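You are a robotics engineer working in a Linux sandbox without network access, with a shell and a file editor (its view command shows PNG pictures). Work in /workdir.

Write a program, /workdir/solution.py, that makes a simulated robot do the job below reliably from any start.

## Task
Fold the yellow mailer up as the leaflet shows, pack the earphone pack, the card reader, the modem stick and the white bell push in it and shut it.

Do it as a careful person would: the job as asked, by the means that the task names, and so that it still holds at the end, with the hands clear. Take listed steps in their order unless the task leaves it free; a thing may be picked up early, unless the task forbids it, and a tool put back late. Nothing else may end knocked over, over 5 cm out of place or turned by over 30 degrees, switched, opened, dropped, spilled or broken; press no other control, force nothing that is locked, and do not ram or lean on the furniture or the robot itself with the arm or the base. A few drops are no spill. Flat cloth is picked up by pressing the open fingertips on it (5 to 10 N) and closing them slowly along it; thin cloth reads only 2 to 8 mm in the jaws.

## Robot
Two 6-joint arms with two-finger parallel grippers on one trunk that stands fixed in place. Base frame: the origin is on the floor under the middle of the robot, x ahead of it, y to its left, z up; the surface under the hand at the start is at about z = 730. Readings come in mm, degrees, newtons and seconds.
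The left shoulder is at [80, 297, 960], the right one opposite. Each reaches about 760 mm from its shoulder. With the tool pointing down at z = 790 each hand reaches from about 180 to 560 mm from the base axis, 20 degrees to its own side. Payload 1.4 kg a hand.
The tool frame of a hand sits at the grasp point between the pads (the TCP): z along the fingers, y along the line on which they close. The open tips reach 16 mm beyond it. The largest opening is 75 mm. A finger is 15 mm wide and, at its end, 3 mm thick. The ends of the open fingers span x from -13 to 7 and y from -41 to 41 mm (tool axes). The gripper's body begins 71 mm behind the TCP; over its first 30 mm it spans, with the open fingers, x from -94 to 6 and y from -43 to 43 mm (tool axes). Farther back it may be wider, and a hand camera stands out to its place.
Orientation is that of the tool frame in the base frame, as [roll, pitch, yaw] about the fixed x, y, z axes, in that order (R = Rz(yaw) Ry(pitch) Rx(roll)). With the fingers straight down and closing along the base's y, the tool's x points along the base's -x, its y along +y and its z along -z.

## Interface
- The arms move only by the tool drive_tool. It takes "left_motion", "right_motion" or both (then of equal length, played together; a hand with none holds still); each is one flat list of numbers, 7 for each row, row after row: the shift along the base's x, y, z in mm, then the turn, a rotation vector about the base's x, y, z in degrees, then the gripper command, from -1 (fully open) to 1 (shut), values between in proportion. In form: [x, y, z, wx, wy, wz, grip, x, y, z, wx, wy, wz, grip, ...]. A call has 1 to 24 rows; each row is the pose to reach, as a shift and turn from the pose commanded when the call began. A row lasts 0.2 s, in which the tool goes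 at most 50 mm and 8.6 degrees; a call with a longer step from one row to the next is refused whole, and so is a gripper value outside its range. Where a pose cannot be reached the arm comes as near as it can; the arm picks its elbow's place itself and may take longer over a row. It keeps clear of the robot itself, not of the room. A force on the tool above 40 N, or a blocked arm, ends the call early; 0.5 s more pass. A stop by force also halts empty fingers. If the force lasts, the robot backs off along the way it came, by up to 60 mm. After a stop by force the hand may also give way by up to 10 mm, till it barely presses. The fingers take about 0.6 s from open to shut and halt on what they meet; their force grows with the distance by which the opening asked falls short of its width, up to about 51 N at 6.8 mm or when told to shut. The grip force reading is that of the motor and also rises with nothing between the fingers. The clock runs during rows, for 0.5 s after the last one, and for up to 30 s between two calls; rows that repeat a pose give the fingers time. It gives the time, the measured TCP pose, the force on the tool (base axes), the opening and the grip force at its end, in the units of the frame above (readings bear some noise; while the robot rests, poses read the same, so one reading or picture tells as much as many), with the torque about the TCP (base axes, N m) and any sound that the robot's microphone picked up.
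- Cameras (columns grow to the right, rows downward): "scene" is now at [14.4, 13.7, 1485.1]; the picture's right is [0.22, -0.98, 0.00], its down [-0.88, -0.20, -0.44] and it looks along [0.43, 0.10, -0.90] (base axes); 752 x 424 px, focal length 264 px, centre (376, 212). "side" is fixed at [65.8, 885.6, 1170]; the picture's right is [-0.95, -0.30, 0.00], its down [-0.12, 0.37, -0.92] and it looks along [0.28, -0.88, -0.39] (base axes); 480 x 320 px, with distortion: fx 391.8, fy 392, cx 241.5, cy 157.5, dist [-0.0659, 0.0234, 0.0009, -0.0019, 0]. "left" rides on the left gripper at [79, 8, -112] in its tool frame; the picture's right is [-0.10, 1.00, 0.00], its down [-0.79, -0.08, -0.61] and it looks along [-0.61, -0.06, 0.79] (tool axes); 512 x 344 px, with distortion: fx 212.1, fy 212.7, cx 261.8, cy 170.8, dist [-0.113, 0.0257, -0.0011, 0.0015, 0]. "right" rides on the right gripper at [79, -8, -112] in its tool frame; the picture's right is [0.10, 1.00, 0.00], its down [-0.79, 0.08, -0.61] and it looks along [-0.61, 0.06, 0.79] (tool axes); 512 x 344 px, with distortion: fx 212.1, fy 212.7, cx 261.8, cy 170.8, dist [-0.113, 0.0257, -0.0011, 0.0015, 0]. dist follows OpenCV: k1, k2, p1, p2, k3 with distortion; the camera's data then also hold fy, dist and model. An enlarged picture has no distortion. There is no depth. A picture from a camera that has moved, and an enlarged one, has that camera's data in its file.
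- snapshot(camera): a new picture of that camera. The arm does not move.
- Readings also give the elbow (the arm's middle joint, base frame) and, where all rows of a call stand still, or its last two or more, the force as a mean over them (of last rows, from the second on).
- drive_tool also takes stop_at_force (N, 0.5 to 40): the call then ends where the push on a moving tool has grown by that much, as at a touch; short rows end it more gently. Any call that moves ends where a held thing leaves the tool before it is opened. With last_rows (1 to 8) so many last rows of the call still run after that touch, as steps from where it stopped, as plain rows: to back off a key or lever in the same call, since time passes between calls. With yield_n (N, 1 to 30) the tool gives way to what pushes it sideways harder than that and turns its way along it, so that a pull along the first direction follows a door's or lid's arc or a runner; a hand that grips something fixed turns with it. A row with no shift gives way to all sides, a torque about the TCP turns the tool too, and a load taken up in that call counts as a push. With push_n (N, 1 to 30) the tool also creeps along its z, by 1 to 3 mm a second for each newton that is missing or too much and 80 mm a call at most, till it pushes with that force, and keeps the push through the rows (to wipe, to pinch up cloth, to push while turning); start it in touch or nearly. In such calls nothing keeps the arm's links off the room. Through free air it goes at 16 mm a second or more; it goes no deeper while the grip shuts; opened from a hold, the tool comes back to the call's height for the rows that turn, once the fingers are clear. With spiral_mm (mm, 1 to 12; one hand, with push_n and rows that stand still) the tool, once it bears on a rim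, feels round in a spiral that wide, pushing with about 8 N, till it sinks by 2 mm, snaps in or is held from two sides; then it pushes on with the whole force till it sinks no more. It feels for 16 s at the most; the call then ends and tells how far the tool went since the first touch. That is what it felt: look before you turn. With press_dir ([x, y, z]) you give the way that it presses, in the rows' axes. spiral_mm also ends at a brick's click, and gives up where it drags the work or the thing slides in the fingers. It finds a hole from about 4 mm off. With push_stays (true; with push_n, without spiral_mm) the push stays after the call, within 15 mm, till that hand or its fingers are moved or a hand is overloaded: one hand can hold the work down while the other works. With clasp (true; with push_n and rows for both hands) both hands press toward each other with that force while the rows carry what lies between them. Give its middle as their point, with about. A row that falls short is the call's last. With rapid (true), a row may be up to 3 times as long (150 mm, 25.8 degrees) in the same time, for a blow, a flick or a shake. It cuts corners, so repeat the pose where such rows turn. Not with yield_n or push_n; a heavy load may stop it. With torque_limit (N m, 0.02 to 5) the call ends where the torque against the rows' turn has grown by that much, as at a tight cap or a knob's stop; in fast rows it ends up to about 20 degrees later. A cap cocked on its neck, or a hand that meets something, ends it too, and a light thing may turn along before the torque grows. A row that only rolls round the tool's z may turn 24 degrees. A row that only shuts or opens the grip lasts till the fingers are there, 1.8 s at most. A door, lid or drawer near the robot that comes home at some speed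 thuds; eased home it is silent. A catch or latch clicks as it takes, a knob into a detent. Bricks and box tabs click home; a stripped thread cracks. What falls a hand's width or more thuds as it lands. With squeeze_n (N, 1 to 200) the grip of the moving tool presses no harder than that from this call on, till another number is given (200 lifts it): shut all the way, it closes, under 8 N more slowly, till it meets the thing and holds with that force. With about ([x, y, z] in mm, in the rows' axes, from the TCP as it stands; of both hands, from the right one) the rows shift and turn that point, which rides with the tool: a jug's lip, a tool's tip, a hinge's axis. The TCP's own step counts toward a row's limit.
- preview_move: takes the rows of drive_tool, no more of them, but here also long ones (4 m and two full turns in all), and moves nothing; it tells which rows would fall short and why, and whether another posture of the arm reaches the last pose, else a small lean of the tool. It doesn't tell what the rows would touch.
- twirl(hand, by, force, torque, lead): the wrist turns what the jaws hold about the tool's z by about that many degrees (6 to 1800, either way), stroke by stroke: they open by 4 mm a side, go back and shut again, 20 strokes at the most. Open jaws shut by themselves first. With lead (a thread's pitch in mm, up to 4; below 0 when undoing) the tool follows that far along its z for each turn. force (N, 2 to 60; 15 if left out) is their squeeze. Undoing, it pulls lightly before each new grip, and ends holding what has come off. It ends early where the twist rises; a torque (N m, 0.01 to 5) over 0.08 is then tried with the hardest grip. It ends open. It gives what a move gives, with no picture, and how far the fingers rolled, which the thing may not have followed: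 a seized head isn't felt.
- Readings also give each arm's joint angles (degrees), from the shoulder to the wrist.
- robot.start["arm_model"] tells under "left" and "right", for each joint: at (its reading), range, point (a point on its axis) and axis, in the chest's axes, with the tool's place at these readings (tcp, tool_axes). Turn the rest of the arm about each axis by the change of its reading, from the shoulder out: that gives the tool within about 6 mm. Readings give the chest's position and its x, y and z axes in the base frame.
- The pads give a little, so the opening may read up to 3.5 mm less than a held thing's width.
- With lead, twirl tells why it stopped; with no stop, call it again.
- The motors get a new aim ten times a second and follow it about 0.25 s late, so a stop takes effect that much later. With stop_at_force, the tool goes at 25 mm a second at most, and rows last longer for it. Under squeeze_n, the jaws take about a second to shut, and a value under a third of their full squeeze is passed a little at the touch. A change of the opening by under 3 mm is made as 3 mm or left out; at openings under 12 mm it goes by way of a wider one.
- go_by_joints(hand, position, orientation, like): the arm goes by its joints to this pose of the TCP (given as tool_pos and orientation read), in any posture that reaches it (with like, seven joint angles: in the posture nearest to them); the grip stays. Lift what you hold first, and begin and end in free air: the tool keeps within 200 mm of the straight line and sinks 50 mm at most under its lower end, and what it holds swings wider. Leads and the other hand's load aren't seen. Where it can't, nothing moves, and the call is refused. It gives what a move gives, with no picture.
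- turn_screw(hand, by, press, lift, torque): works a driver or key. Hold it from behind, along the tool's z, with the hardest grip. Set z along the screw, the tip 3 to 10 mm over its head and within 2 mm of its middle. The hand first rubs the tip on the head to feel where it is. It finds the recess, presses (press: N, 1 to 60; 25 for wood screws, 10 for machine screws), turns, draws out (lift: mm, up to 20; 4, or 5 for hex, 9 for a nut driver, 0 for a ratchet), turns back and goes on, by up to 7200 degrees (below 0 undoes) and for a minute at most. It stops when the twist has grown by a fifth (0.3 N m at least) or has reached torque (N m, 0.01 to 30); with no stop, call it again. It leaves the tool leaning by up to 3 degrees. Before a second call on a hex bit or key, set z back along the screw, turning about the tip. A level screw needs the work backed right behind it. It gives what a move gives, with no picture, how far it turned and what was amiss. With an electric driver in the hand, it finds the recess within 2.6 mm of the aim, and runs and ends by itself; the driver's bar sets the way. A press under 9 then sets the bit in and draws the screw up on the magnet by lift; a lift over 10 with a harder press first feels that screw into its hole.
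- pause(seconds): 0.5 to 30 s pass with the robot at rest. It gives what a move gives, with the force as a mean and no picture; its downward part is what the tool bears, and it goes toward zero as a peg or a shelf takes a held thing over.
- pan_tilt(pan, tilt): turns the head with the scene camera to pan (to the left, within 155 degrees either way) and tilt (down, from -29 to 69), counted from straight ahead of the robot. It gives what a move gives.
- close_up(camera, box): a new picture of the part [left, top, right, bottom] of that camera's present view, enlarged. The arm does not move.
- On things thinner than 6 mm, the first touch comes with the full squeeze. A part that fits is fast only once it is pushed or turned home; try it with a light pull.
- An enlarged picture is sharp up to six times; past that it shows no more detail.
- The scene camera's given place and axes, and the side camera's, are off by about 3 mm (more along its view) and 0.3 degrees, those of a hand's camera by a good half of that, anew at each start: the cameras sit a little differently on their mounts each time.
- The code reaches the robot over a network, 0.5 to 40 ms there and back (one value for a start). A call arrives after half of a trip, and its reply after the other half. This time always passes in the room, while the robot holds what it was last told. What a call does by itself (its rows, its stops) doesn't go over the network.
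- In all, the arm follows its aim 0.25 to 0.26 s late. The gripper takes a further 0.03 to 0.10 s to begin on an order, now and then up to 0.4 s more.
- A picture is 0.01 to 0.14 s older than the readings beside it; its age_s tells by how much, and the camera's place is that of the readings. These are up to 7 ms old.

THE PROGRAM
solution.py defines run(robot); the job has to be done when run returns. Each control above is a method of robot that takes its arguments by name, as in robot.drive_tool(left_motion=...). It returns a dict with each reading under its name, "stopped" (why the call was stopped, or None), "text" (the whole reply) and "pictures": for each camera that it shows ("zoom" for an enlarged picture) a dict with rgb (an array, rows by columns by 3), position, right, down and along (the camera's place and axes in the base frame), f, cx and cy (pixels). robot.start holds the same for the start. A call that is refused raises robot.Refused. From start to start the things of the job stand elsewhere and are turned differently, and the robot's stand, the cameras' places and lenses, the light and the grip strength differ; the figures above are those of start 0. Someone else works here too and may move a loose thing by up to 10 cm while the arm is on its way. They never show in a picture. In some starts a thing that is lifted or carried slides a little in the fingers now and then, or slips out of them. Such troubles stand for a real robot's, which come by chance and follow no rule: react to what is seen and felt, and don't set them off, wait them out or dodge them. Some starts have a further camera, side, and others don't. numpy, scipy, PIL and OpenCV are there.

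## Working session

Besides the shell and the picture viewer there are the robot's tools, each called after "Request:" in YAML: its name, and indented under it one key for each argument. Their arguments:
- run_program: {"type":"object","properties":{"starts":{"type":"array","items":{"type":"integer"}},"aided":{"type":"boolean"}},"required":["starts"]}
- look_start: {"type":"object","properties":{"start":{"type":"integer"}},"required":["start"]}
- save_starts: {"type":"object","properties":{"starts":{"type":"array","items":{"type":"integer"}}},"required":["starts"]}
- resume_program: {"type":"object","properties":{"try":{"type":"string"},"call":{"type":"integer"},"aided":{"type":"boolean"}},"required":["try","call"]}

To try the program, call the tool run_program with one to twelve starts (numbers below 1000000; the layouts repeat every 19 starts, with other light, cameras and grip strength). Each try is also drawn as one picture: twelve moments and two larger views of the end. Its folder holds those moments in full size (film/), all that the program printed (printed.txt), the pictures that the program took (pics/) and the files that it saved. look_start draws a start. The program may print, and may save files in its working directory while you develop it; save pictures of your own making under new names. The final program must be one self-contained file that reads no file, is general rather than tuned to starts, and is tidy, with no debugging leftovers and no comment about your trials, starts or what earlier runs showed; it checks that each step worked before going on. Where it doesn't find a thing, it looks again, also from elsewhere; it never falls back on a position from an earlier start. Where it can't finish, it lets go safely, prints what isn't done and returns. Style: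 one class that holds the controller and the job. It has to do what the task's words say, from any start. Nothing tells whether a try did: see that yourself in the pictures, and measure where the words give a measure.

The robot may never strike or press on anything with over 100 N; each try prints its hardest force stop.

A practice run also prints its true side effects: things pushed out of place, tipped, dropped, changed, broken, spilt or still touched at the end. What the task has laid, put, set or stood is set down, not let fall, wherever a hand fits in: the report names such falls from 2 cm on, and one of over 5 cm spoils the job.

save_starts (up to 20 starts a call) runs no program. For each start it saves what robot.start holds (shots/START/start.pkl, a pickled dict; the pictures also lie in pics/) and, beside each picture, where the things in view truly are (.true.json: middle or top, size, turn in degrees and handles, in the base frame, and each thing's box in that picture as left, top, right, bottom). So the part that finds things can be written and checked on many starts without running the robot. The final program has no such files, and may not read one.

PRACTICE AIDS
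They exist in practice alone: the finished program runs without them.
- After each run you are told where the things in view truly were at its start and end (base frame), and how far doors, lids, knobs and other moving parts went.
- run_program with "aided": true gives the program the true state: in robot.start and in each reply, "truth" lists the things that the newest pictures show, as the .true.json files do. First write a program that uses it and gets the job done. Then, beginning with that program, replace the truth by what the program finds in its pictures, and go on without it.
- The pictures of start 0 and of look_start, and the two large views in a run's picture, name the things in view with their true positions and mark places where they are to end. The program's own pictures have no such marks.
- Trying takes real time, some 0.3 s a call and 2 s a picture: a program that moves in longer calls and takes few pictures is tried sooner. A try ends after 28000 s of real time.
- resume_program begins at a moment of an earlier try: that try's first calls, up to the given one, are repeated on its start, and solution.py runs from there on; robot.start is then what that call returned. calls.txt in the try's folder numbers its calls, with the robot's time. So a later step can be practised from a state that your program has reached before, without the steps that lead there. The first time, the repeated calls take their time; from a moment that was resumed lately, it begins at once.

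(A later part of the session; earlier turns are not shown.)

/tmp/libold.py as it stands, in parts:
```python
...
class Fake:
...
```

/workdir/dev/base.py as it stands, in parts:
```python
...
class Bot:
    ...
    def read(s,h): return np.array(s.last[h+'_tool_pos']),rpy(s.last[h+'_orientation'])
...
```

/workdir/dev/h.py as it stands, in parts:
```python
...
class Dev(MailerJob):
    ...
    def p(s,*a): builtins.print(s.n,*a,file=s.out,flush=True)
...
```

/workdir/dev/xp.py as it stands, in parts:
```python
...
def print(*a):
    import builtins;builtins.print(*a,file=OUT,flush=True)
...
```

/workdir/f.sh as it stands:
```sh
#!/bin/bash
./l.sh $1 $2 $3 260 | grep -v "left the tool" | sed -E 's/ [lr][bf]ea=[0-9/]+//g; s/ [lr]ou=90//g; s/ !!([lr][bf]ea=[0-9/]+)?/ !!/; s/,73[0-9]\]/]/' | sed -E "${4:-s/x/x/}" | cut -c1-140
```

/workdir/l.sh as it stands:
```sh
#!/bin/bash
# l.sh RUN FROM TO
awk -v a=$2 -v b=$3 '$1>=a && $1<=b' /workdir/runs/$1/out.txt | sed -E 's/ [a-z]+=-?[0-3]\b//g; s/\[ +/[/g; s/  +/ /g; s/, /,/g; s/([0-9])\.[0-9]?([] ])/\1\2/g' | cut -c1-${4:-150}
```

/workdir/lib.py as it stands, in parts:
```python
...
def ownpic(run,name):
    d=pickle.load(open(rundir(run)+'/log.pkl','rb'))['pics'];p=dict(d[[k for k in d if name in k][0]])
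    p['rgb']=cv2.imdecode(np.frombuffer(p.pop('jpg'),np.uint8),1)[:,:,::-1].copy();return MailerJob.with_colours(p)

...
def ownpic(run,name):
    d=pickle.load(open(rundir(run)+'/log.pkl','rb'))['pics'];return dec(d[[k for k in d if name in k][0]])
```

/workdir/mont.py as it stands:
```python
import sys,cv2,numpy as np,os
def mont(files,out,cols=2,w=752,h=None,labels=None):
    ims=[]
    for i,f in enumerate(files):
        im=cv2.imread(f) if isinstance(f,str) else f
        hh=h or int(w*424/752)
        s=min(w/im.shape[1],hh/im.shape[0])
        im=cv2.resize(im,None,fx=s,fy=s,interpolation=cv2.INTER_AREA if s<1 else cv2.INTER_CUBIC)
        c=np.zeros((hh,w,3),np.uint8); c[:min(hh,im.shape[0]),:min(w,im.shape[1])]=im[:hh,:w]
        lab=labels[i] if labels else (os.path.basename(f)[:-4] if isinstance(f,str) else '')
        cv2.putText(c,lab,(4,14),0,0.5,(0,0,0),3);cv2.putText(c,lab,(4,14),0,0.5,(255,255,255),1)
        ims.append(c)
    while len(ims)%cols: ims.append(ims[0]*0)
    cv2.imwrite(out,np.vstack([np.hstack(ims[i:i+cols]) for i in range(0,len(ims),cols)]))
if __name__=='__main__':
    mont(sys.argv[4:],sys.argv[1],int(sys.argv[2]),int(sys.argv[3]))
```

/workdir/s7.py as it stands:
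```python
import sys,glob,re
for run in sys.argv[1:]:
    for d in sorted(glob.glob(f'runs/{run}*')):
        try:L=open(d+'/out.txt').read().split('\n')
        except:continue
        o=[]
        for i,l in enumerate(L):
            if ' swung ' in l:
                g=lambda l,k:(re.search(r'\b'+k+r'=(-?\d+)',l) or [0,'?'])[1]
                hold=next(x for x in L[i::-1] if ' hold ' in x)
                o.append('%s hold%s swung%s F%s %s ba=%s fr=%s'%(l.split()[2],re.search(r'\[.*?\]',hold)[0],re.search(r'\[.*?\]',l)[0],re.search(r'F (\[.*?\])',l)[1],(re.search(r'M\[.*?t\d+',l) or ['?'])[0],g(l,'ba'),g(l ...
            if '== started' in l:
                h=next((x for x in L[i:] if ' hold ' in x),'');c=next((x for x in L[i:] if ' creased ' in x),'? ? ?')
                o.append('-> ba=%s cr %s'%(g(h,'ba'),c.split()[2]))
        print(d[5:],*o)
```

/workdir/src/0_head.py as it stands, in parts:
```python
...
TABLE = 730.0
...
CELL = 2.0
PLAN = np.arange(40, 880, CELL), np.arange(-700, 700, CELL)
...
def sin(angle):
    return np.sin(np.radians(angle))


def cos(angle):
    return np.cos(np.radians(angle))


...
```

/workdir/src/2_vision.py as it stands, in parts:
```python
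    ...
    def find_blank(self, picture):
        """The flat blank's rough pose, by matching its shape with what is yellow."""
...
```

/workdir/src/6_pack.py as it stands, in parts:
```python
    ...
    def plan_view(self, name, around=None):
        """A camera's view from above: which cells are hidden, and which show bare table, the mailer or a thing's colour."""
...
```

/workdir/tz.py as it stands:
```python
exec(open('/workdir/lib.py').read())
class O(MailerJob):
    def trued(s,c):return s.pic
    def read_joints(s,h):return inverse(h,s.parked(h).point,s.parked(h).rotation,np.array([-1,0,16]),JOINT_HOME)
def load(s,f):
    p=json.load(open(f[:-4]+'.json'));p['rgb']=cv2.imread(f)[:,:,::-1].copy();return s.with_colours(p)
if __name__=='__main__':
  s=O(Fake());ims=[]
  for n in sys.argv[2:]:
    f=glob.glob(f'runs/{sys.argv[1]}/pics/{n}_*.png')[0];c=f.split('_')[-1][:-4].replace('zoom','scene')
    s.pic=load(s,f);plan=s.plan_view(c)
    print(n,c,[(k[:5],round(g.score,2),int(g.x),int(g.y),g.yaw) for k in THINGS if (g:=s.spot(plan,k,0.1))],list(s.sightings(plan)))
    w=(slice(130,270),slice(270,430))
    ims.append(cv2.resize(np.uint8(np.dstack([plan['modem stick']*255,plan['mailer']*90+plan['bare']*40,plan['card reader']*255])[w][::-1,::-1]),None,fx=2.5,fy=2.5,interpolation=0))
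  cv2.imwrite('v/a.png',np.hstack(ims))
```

```bash
cd /workdir && for d in runs/085*; do echo $d; grep -E "stood|short|swung|STOP|packing|starting|creasing|placing|gripped|rolling|shut" $d/out.txt | sed -E 's/ [lr](ou|i|to|[bf]ea|wi)=-?[0-9]+//g' | cut -c1-120; done; python3 s7.py 085 | grep -o -- "-> .*"
```

```text
runs/085_start214
64 gripped l [-143.2  426.4    2.7] F [0 0 2] o28 M[239, -113, 731],-38,t0 
88 gripped l [-183.5  307.8    6.1] F [-1  0  2] o30 M[239, -113, 731],-38,t0 
149 starting the walls: the edge slipped off the finger
168 starting the walls: the edge slipped off the finger
191 stood l [-58.9  70.1  43. ] F [-6  1  9] o3 M[338, -59, 731],-43,t0 fr=90
200 swung l [ 22.8  67.9 156.4] F [-9  3  0] o3 M[343, 1, 788],-1,t67 ba=66 fr=30
335 STOP stopped in row 4 (left hand): the held thing left the tool; the commanded pose is now []
354 STOP stopped in row 24 (right hand): the held thing left the tool; the commanded pose is n []
355 STOP stopped in row 2 (right hand): the held thing left the tool; the commanded pose is no []
361 shut 8.7 l [20.6 99.5 10. ] F [-1 -1 20] o9 M[390, -3, 731],1,t0 lin=99 rin=100
406 gripped l [-70.5 355.2   1.4] F [0 1 1] o0 M[410, 5, 731],0,t0 fr=90 lin=91 rin=89
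406 packing the modem stick: the fingers closed beside the modem stick
424 gripped l [-17.2 381.1   1.9] F [-3 -1  1] o28 M[410, 5, 731],0,t0 lin=91 rin=89
445 gripped l [ 67.3 351.6   4.5] F [-1  1  1] o30 M[410, 8, 731],0,t0 ba=89 lin=91
454 packing the white bell push: injected
472 gripped r [17.8 39.4 11.8] F [-1  1  1] o32 M[410, 8, 731],0,t0 ba=89 fr=90 lin=91 rin=89
509 gripped r [-238.3  454.3   12. ] F [ 2 -1  2] o38 M[411, 7, 731],0,t0 fr=90 lin=91 rin=89
516 packing the card reader: injected
536 gripped r [108.9 397.7   4.4] F [-1 -2  1] o39 M[413, 7, 731],0,t0 rin=89
637 shut l [-30.7  49.5  64.4] F [ 1  2 16] o58 M[414, 8, 731],-1,t0 ba=91 fl=89 fr=89 lin=91
runs/085_start235
74 gripped r [190.5 208.6   2.2] F [ 1 -1  0] o40 M[236, -48, 731],-25,t0 
98 gripped l [ 46.8 322.9   2.4] F [-3 -1  2] o28 M[236, -48, 731],-25,t0 
161 starting the walls: the edge slipped off the finger
180 starting the walls: the edge slipped off the finger
203 stood l [-57.1  68.7  43.3] F [-5  1  7] o2 M[334, -59, 731],-45,t0 fr=90
212 swung l [ 20.6  69.1 155.1] F [-8  1  0] o2 M[340, -1, 788],0,t65 ba=65 fr=32
365 STOP stopped in row 1 (right hand): the held thing left the tool; the commanded pose is no []
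371 shut 8.8 l [20.4 96.7 10.5] F [-4  2 22] o9 M[393, -9, 731],2,t0 lin=110 rin=99
373 shut 8.8 l [20.5 96.4 10.3] F [-6  4 24] o9 M[393, -10, 731],2,t0 lin=107 rin=99
403 gripped l [-59.8 376.4   2.2] F [-2  0  2] o28 M[394, -12, 731],1,t0 lin=90
424 gripped l [ 79.6 368.4   4.6] F [1 1 2] o30 M[394, -11, 731],1,t0 lin=90
431 packing the white bell push: injected
449 gripped r [18.5 45.  11.7] F [-3  3  2] o31 M[394, -11, 731],1,t0 ba=89 fr=91 lin=90 rin=90
497 gripped r [-211.4  325.    10.2] F [-1 -2  1] o38 M[394, -14, 731],2,t0 fr=91 rin=90
506 packing the card reader: injected
526 gripped r [ 13.7 351.4   1.4] F [1 1 2] o39 M[396, -14, 731],2,t0 ba=89 rin=90
628 shut l [-26.5  47.1  64.4] F [ 2  0 16] o56 M[389, -16, 731],3,t0 ba=91 fl=89 fr=89 lin=90
runs/085_start71
54 gripped r [123.  225.5   1.7] F [-4  1  1] o36 M[384, -153, 731],-34,t0 
80 gripped l [-92.3 376.7   4.9] F [-3 -2  1] o27 M[384, -153, 731],-34,t0 
111 STOP stopped in row 3 (right hand): the force on the tool passed its limit at 40 N (the re []
111 starting the walls: stopped in row 3 (right hand): the force on the tool passed its limit at 40 N (the readings are 
132 starting the walls: the edge slipped off the finger
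151 starting the walls: the edge slipped off the finger
174 stood l [-57.7  69.2  42.7] F [-7 -2  6] o3 M[409, -51, 731],-45,t0 fr=90
185 swung l [ 20.4  64.8 156. ] F [-8  0  0] o3 M[404, 3, 788],-2,t67 ba=66 fr=31
208 swung l [ 33.3  66.  146.2] F [-7  1 -5] o2 M[415, 0, 799],0,t75 ba=67 fr=19
230 swung r [ 33.6  63.8 150.2] F [-8  2 -4] o2 M[414, 6, 798],1,t75 ba=68 fr=20
383 STOP stopped in row 1 (right hand): the held thing left the tool; the commanded pose is no []
389 shut 8.9 l [20.4 98.  11.3] F [ 0  0 19] o9 M[369, 2, 731],0,t0 lin=111 rin=100
391 shut 8.9 l [20.7 97.9 10.7] F [-2  1 22] o9 M[369, 2, 731],0,t0 lin=108 rin=100
432 gripped l [154.3 300.4   1.6] F [-4  0  1] o28 M[407, 3, 731],0,t0 ba=89 lin=91
455 gripped l [-17.7 328.8   3.7] F [-1 -1  1] o0 M[407, 5, 731],0,t0 ba=89 fr=90 lin=91
455 packing the white bell push: the fingers closed beside the white bell push
474 gripped l [-105.4  344.     2.2] F [-1  1  1] o30 M[407, 5, 731],0,t0 fr=90 lin=91
496 gripped r [-110.2  439.9    2.8] F [-1 -1  2] o36 M[408, 4, 731],1,t0 lin=91 rin=90
504 packing the card reader: injected
530 gripped r [ 46.9 466.    5. ] F [-4 -1  1] o39 M[409, 5, 731],0,t0 lin=91
630 shut l [-29.1  48.2  63.6] F [-2  1 15] o57 M[411, 4, 731],0,t0 ba=91 fl=89 fr=89 lin=91
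runs/085_start75
97 starting the walls: the edge slipped off the finger
120 stood l [-57.9  68.4  43.1] F [-7  1  9] o3 M[323, -44, 731],-42,t0 fr=90
130 swung l [ 20.6  68.1 155.4] F [-7  0  0] o3 M[334, 5, 788],0,t66 ba=65 fr=32
284 STOP stopped in row 1 (right hand): the held thing left the tool; the commanded pose is no []
290 shut 8.7 l [19.9 98.2 11.3] F [-5  4 23] o9 M[377, -2, 731],0,t0 lin=107 rin=99
331 gripped l [ 99.1 355.6   4.2] F [-3  0  2] o28 M[401, 5, 731],0,t0 lin=90
332 STOP stopped in row 4 (left hand): the held thing left the tool; the commanded pose is now []
332 packing the modem stick: stopped in row 4 (left hand): the held thing left the tool; the commanded pose is now the m
351 gripped l [ 76.7 354.9   4.4] F [1 1 1] o28 M[401, 5, 731],0,t0 ba=89 lin=90
374 gripped l [-128.5  363.2    3.1] F [-1 -1  3] o30 M[401, 13, 731],0,t0 lin=90
383 packing the white bell push: injected
404 gripped r [21.3 40.3 15.9] F [-3  3  2] o30 M[401, 13, 731],0,t0 ba=90 fr=90 lin=90 rin=90
427 gripped r [153.4 309.3   4.2] F [-2  0  1] o36 M[400, 6, 731],0,t0 ba=90 rin=90
435 packing the card reader: injected
463 gripped r [147.6 468.8   4.3] F [1 1 3] o39 M[400, 6, 731],0,t0 lin=90
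564 shut l [-29.7  48.5  64.3] F [ 0  1 15] o59 M[404, 8, 731],0,t0 ba=91 fl=89 fr=89 lin=90
-> ba=24 cr 143
-> ba=25 cr 139
-> ba=27 cr 140
-> ba=24 cr 140
```

```bash
cd /workdir && ./f.sh 085_start71 170 250; grep -E "pinched" runs/085*/out.txt runs/083*/out.txt | cut -c1-140
```

```text
170 off l [-139 83 35] F [4 0 -2] o65 M[408,-52,742],-45,t10 ba=10
171 hook l [-112 72 10] F [-4 0 -2] o45 M[408,-52,740],-45,t8 ba=8
172 shelf l [-86 69 66 ] F [-1 1 2] o20 M[412,-55,757],-45,t24 ba=24
173 pinched l [-78 71 85] F [6 -1 1] o3 M[414,-57,764],-45,t29 ba=27
174 stood l [-57 69 42] F [-7 -2 6] o3 M[409,-51],-45,t0 fr=90
181 carried l [-63 67 43] F [-1 0 6] o3 M[367,4],-2,t1 ba=4 fr=89
184 hold r [107 27 6] F [0 3 21] o0 M[367,4],-2,t0 fr=89
185 swung l [20 64 156 ] F [-8 0 0] o3 M[404,3,788],-2,t67 ba=66 fr=31
186 eased l [-51 65 93] F [5 -2 1] o3 M[372,4,757],-2,t24 ba=24 fr=66
192 carried l [-61 64 43] F [-1 -1 6] o3 M[373,1],-1,t0 ba=6 fr=89
198 look [0 -2 0] M[379,-1,741],-1,t9 
198 == slid t=264 M[379,-1,741],-1,t9
204 carried l [-62 66 31 ] F [2 0 4] o2 M[369,1],-1,t6 ba=8 fr=84
207 hold r [106 26 6] F [-3 3 21] o0 M[369,1],-1,t6 ba=6 fr=84
208 swung l [33 66 146] F [-7 1 -5] o2 M[415,0,799],0,t75 ba=67 fr=19 li=9
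209 eased l [-38 65 94] F [7 -3 -3] o2 M[381,0,769],0,t37 ba=37 fr=50
215 carried l [-63 65 34] F [-1 -1 4] o2 M[371,-2],-1,t7 ba=14 fr=83
221 look [-2 -1 0] M[366,0],0,t7 !!lbea=-6/1
221 == slid t=303 M[366,0],0,t7
226 carried r [-61 64 33] F [-1 -1 3] o2 M[368,6],1,t4 ba=22 fr=85
229 hold l [108 28 2] F [0 2 21] o0 M[369,5],1,t4 ba=4 fr=85
230 swung r [33 63 150] F [-8 2 -4] o2 M[414,6,798],1,t75 ba=68 fr=20 li=8
231 eased r [-41 63 94] F [7 -4 -1] o2 M[379,5,767],1,t34 ba=34 fr=54
238 carried r [-60 64 32] F [-1 -1 3] o2 M[373,6],1,t4 ba=28 fr=86
244 look [-2 -1 0] M[366,1],0,t0 !!lbea=-5/1
244 == started t=343 M[366,1],0,t0
247 hold r [-4 197 5] F [0 2 22] o75 M[366,1],0,t0 ba=27 fr=53
runs/085_start214/out.txt:190 pinched l [-80.5  72.2  82.6] F [ 4 -1  1] o3 M[343, -64, 761],-43,t28 ba=28 fr=5 lou=1 rou=1
runs/085_start235/out.txt:202 pinched l [-80.4  71.2  82.9] F [ 5 -2  1] o2 M[338, -64, 760],-45,t27 ba=27 fr=6 lou=1 rou=1
runs/085_start71/out.txt:173 pinched l [-78.1  71.2  85.8] F [ 6 -1  1] o3 M[414, -57, 764],-45,t29 ba=27 fr=3 lou=1 li=2 rou=1
runs/085_start75/out.txt:119 pinched l [-80.8  70.8  81.1] F [ 6 -2  1] o3 M[327, -48, 760],-42,t27 ba=26 fr=6 lou=1 rou=1
runs/083_start214/out.txt:163 pinched l [-81.2  68.5  73.9] F [-2  1  6] o3 M[339, -64, 756],-41,t23 ba=23 fr=11 lou=1 rou=1
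runs/083_start235/out.txt:200 pinched l [-84.7  68.7  71.4] F [-3  2  5] o2 M[333, -60, 753],-44,t21 ba=20 fr=14 lou=1 rou=1
```

```bash
cd /workdir && cat q.py | head -20; python3 q.py 085_start71 184 198 "back lid flap front" lr; python3 - <<'P'
exec(open('/workdir/lib.py').read())
ims=[ownpic('085_start71',n)['rgb'][:,:,::-1] for n in ('198look','221look','244look')]
fs=sorted(glob.glob('runs/085_start71/film/*'));print([f.split('/')[-1] for f in fs])
mont(ims+[fs[4]],'v/a.png',2,752)
P
```

```text
exec(open('/workdir/lib.py').read())
def show(run,a,b,keys,hands=HANDS,f=0):
    L=pickle.load(open(rundir(run)+'/log.pkl','rb'))['log'];s=MailerJob(Fake())
    for e in L:
        if a<=e['n']<=b and 'now' in e and e['kind'] in('drive_tool','pause'):
            s.now=e['now'];s.arm=e['arm'];s.pose=e['pose'];o='%d'%e['n']
            for h in hands:o+=' %s%s F%s'%(h[0],s.tip(h,f).round().astype(int),(rz(-s.pose[2])@s.now[h+'_contact_force']*[1,SIDE[h],1]).round().astype(int))
            for t in e['truth'] or []:
                if 'now' in t and t['name'][14:] in keys:o+=' %s=%.0f'%(t['name'][14:][:3]+t['name'][-2:],t['now'])
            print(re.sub(' +',' ',o).replace('[ ','['))
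if __name__=='__main__':show(sys.argv[1],int(sys.argv[2]),int(sys.argv[3]),sys.argv[4].split(','),[h for h in HANDS if h[0] in sys.argv[5]],int(sys.argv[6]) if len(sys.argv)>6 else 0)
184 l[-63 68 43] F[0 0 7] r[107 27 6] F[0 3 21]
185 l[20 65 156] F[-8 0 0] r[107 27 6] F[1 2 21]
186 l[-51 66 94] F[5 -2 1] r[107 27 6] F[1 3 21]
187 l[-51 65 94] F[4 -1 1] r[125 87 93] F[-10 2 -2]
188 l[-51 65 94] F[4 -2 0] r[-68 403 170] F[7 2 1]
189 l[-60 65 63] F[2 0 2] r[-68 403 169] F[4 1 0]
190 l[-63 66 43] F[-2 3 9] r[-68 403 169] F[4 0 0]
191 l[-61 64 51] F[-5 1 2] r[-73 403 169] F[4 1 0]
192 l[-62 64 43] F[-1 -1 6] r[-73 403 169] F[3 2 0]
193 l[-76 62 38] F[-1 1 10] r[-73 403 169] F[4 0 1]
194 l[-76 61 39] F[1 0 -2] r[-73 403 169] F[3 1 0]
195 l[-76 60 39] F[-1 2 0] r[-73 403 169] F[4 0 1]
196 l[-79 99 118] F[-1 0 -5] r[-73 403 169] F[3 0 1]
197 l[-74 401 169] F[-5 -3 -3] r[-73 400 170] F[2 0 0]
['00_0s.png', '01_28s.png', '02_56s.png', '03_108s.png', '04_157s.png', '05_250s.png', '06_352s.png', '07_510s.png', '08_599s.png', '09_739s.png', '10_753s.png', '11_925s.png']
```

View /workdir/v/a.png

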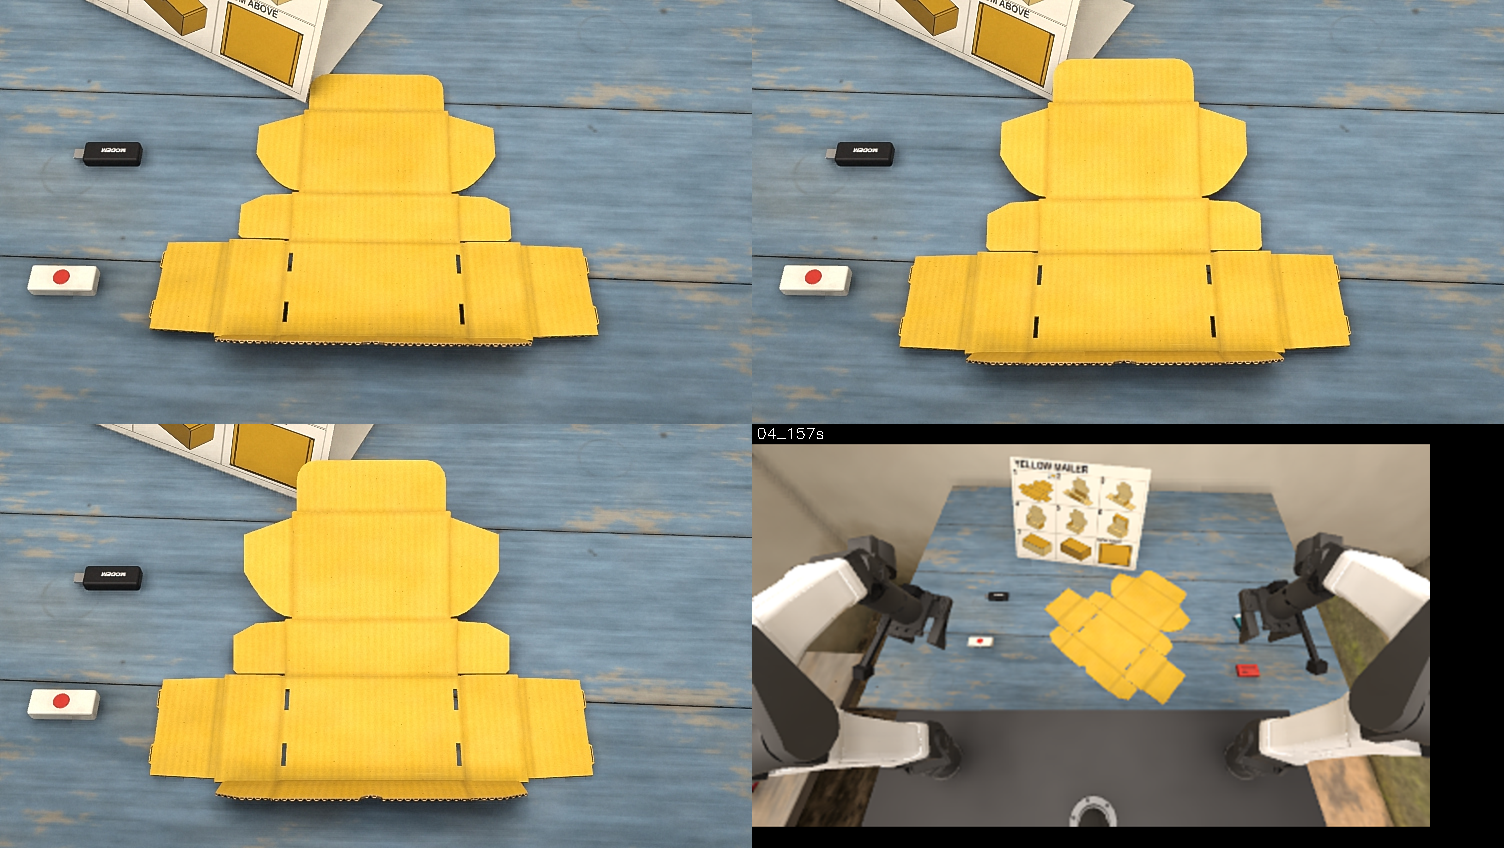

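```bash
cd /workdir && cat > lf.py <<'P'
exec(open('/workdir/lib.py').read())
def ray(p,uv,z=TABLE):
    d=p['along']+p['right']*(uv[0]+.5-p['cx'])/p['f']+p['down']*(uv[1]+.5-p['cy'])/p['f'];return p['position']+d*(z-p['position'][2])/d[2]
ims=[]
for d in sorted([d for k in sys.argv[1:] for d in glob.glob('runs/'+k+'*')],key=lambda d:int(d.split('start')[1])%19):
    fs=sorted(glob.glob(d+'/film/[0-9]*'));a,b=cv2.imread(fs[2]),cv2.imread(fs[11])
    k=a.shape[1]/752
    w=(slice(int(30*k),int(260*k)),slice(int(220*k),int(540*k)))
    g=lambda i:cv2.cvtColor(i,cv2.COLOR_BGR2GRAY)[w]
    ims.append((np.dstack([g(a),g(a),g(b)]),'%s L%d'%(d.split('start')[1],int(d.split('start')[1])%19)))
mont([i for i,_ in ims],'v/a.png',5,384,276,[l for _,l in ims])
P
python3 lf.py 081 082
```

```text
(no output)
```

View /workdir/v/a.png

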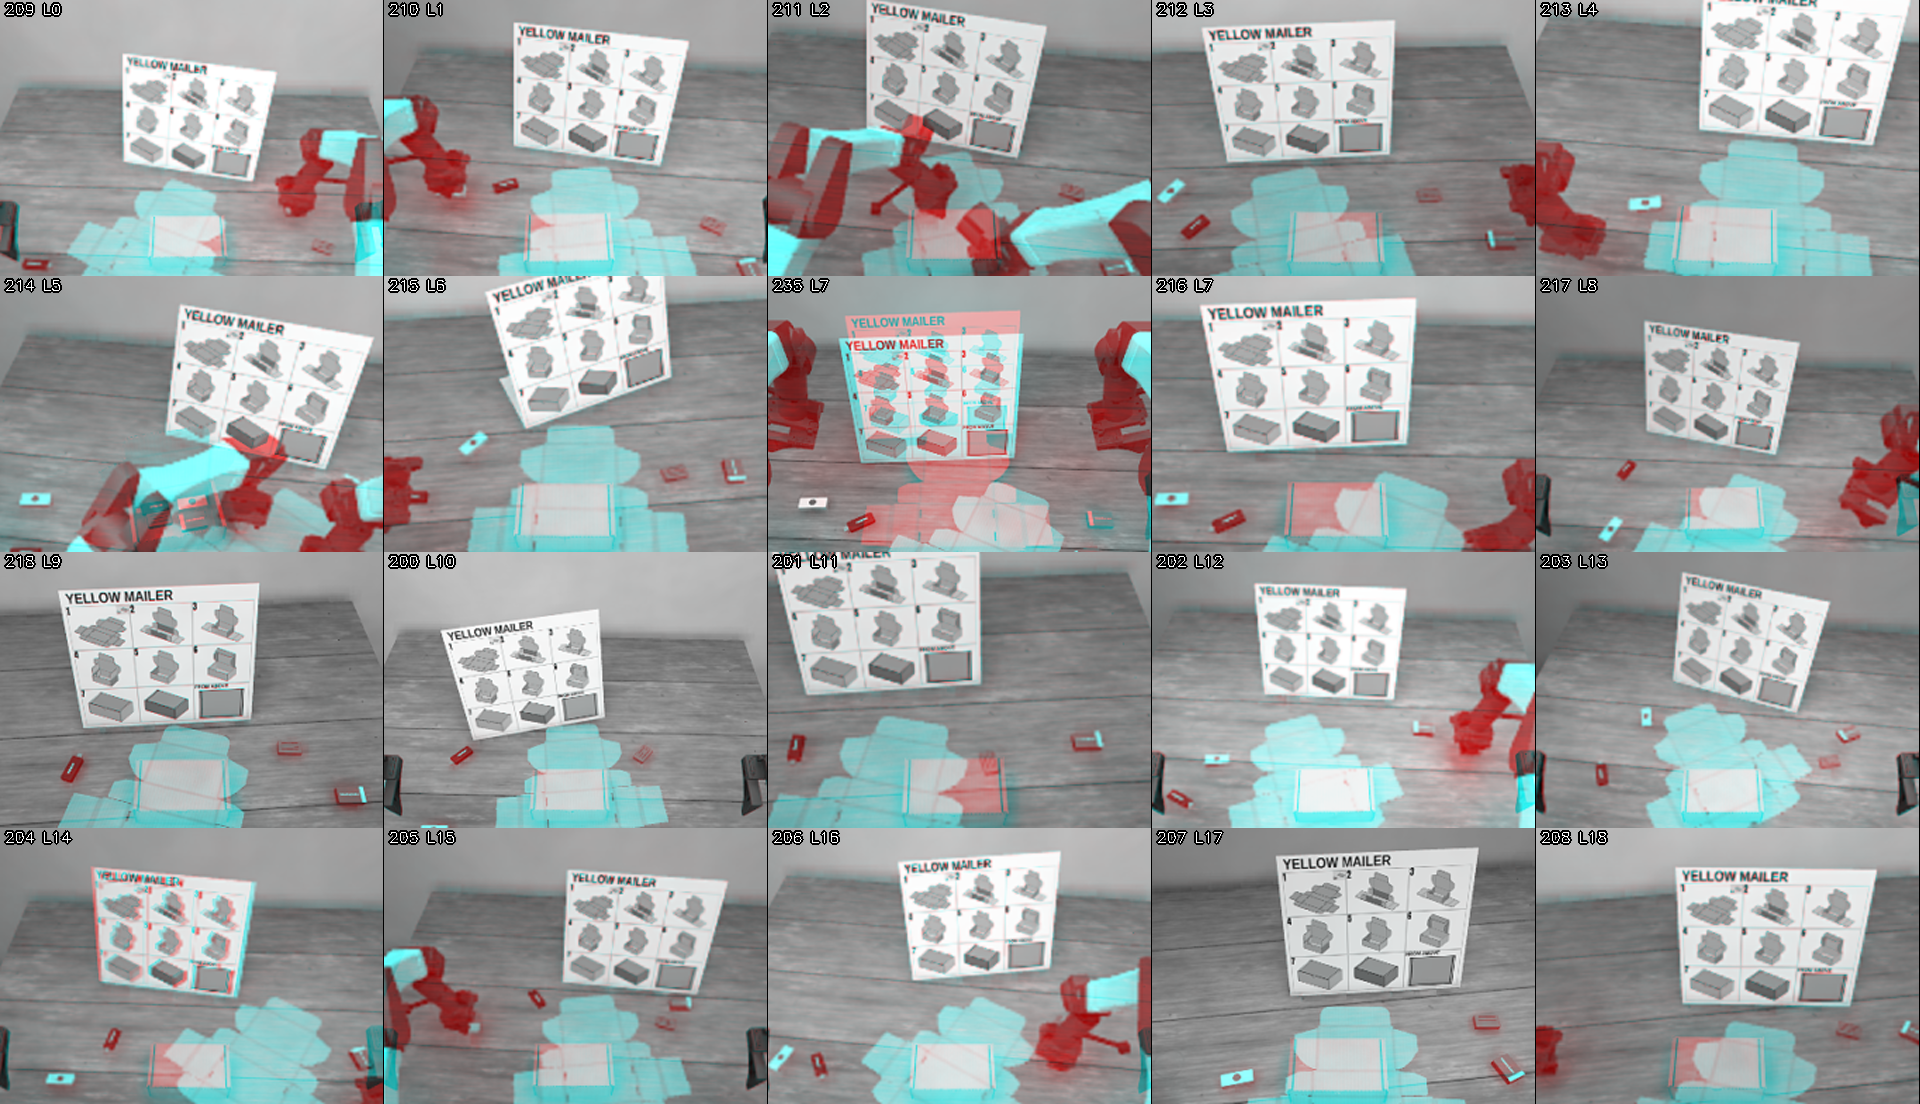

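```bash
cd /workdir && cat > lf2.py <<'P'
exec(open('/workdir/tz.py').read().split("if __name__")[0])
s=O(Fake());ims=[];lab=[]
for d in sorted([d for k in sys.argv[1:] for d in glob.glob('runs/'+k+'*')],key=lambda d:int(d.split('start')[1])%19):
    f=sorted(glob.glob(d+'/pics/*_scene.png'))[1];s.pic=s.scene=load(s,f);plan=s.plan_view('scene');s.pose=s.find_blank(s.pic)
    w=cv2.morphologyEx(np.uint8(plan['white bell push']),cv2.MORPH_CLOSE,np.ones((5,5)))
    n,L,S,_=cv2.connectedComponentsWithStats(w)
    big=np.isin(L,[i for i in range(1,n) if S[i,2]*CELL>150]);r,c=np.nonzero(big);P=np.c_[PLAN[0][r],PLAN[1][c]]
    Q=P[(abs(P[:,1])<110)&(P[:,0]>500)]
    x,y,yaw=s.pose
    print(d[5:],'L%d'%(int(d.split('start')[1])%19),s.pose,'room %d'%max(595,x+297*cos(yaw)+72*sin(abs(yaw))),'leaflet',Q[Q[:,0].argmin()] if len(Q) else None)
    ims.append(np.uint8(np.dstack([big*255,plan['mailer']*150+plan['bare']*60,plan['white bell push']*255]))[::-1,::-1][:300,150:550].copy());lab.append(d[5:])
mont(ims,'v/a.png',5,360,270,lab)
P
python3 lf2.py 081 082
```

```text
081_start209 L0 [350. 105. -24.] room 650 leaflet [ 662. -108.]
082_start210 L1 [365. -60.   6.] room 667 leaflet [ 696. -108.]
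082_start211 L2 [395. -25.  12.] room 700 leaflet [ 688. -108.]
082_start212 L3 [340.  70.  15.] room 645 leaflet [666. 102.]
082_start213 L4 [405. -70.  -6.] room 707 leaflet [ 714. -108.]
082_start214 L5 [ 235. -110.  -39.] room 595 leaflet [ 630. -108.]
082_start215 L6 [390. -15.  -3.] room 690 leaflet [676. 104.]
082_start235 L7 [235. -45. -24.] room 595 leaflet [604.  12.]
082_start216 L7 [240. -45. -24.] room 595 leaflet [606. 102.]
082_start217 L8 [275.  10. -24.] room 595 leaflet [ 664. -108.]
082_start218 L9 [315.  50. -15.] room 620 leaflet [618. 102.]
081_start200 L10 [380. -25.   6.] room 682 leaflet [658. 100.]
081_start201 L11 [325. 155. -12.] room 630 leaflet [716.  86.]
081_start202 L12 [410.  60.  18.] room 714 leaflet [ 780. -108.]
081_start203 L13 [450. -20.  27.] room 747 leaflet [ 762. -108.]
081_start204 L14 [ 390. -160.  -33.] room 678 leaflet [ 682. -108.]
081_start205 L15 [390. -80.   6.] room 692 leaflet [ 728. -108.]
081_start206 L16 [380.  25. -33.] room 668 leaflet [734. 106.]
081_start207 L17 [300. -35.   0.] room 597 leaflet [632.  56.]
081_start208 L18 [260. -25. -12.] room 595 leaflet [ 610. -108.]
```

View /workdir/v/a.png

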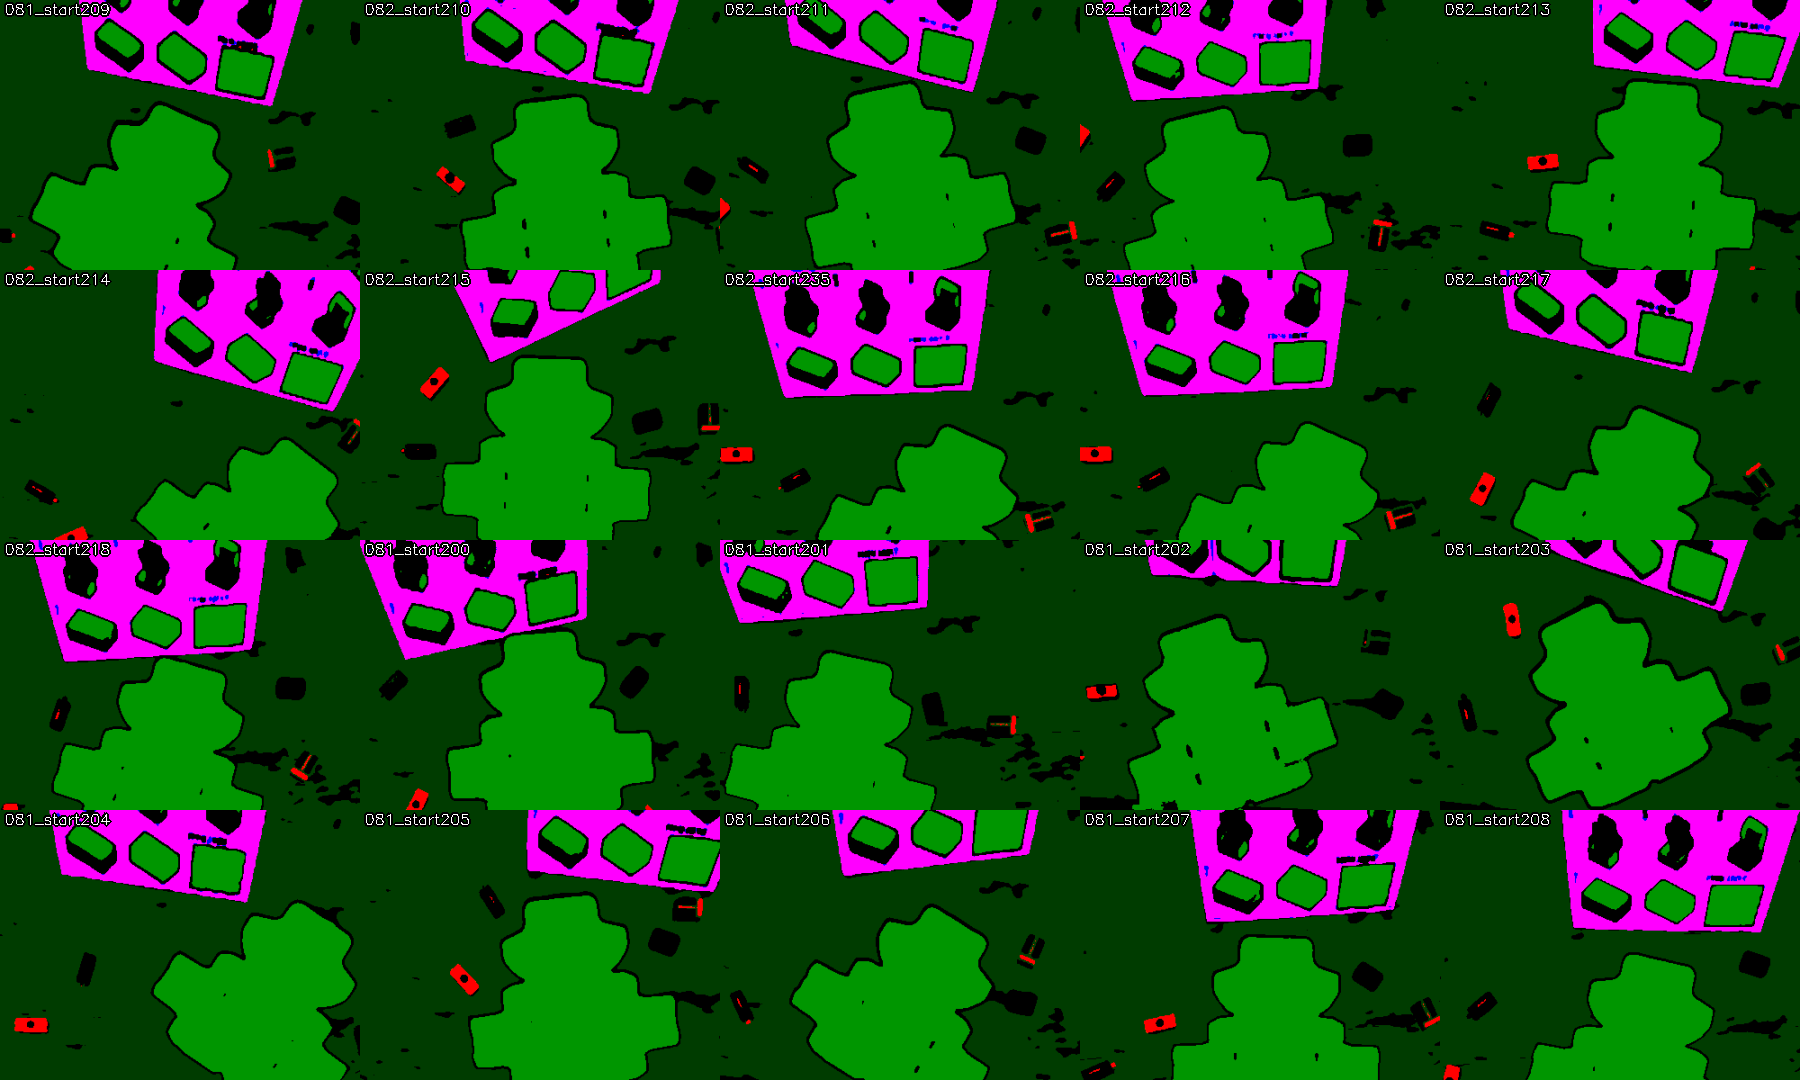

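```bash
cd /workdir && python3 lf.py 085 078_start71 078_start75 078_start64 078_start65 078_start62 083_start235
```

```text
(no output)
```

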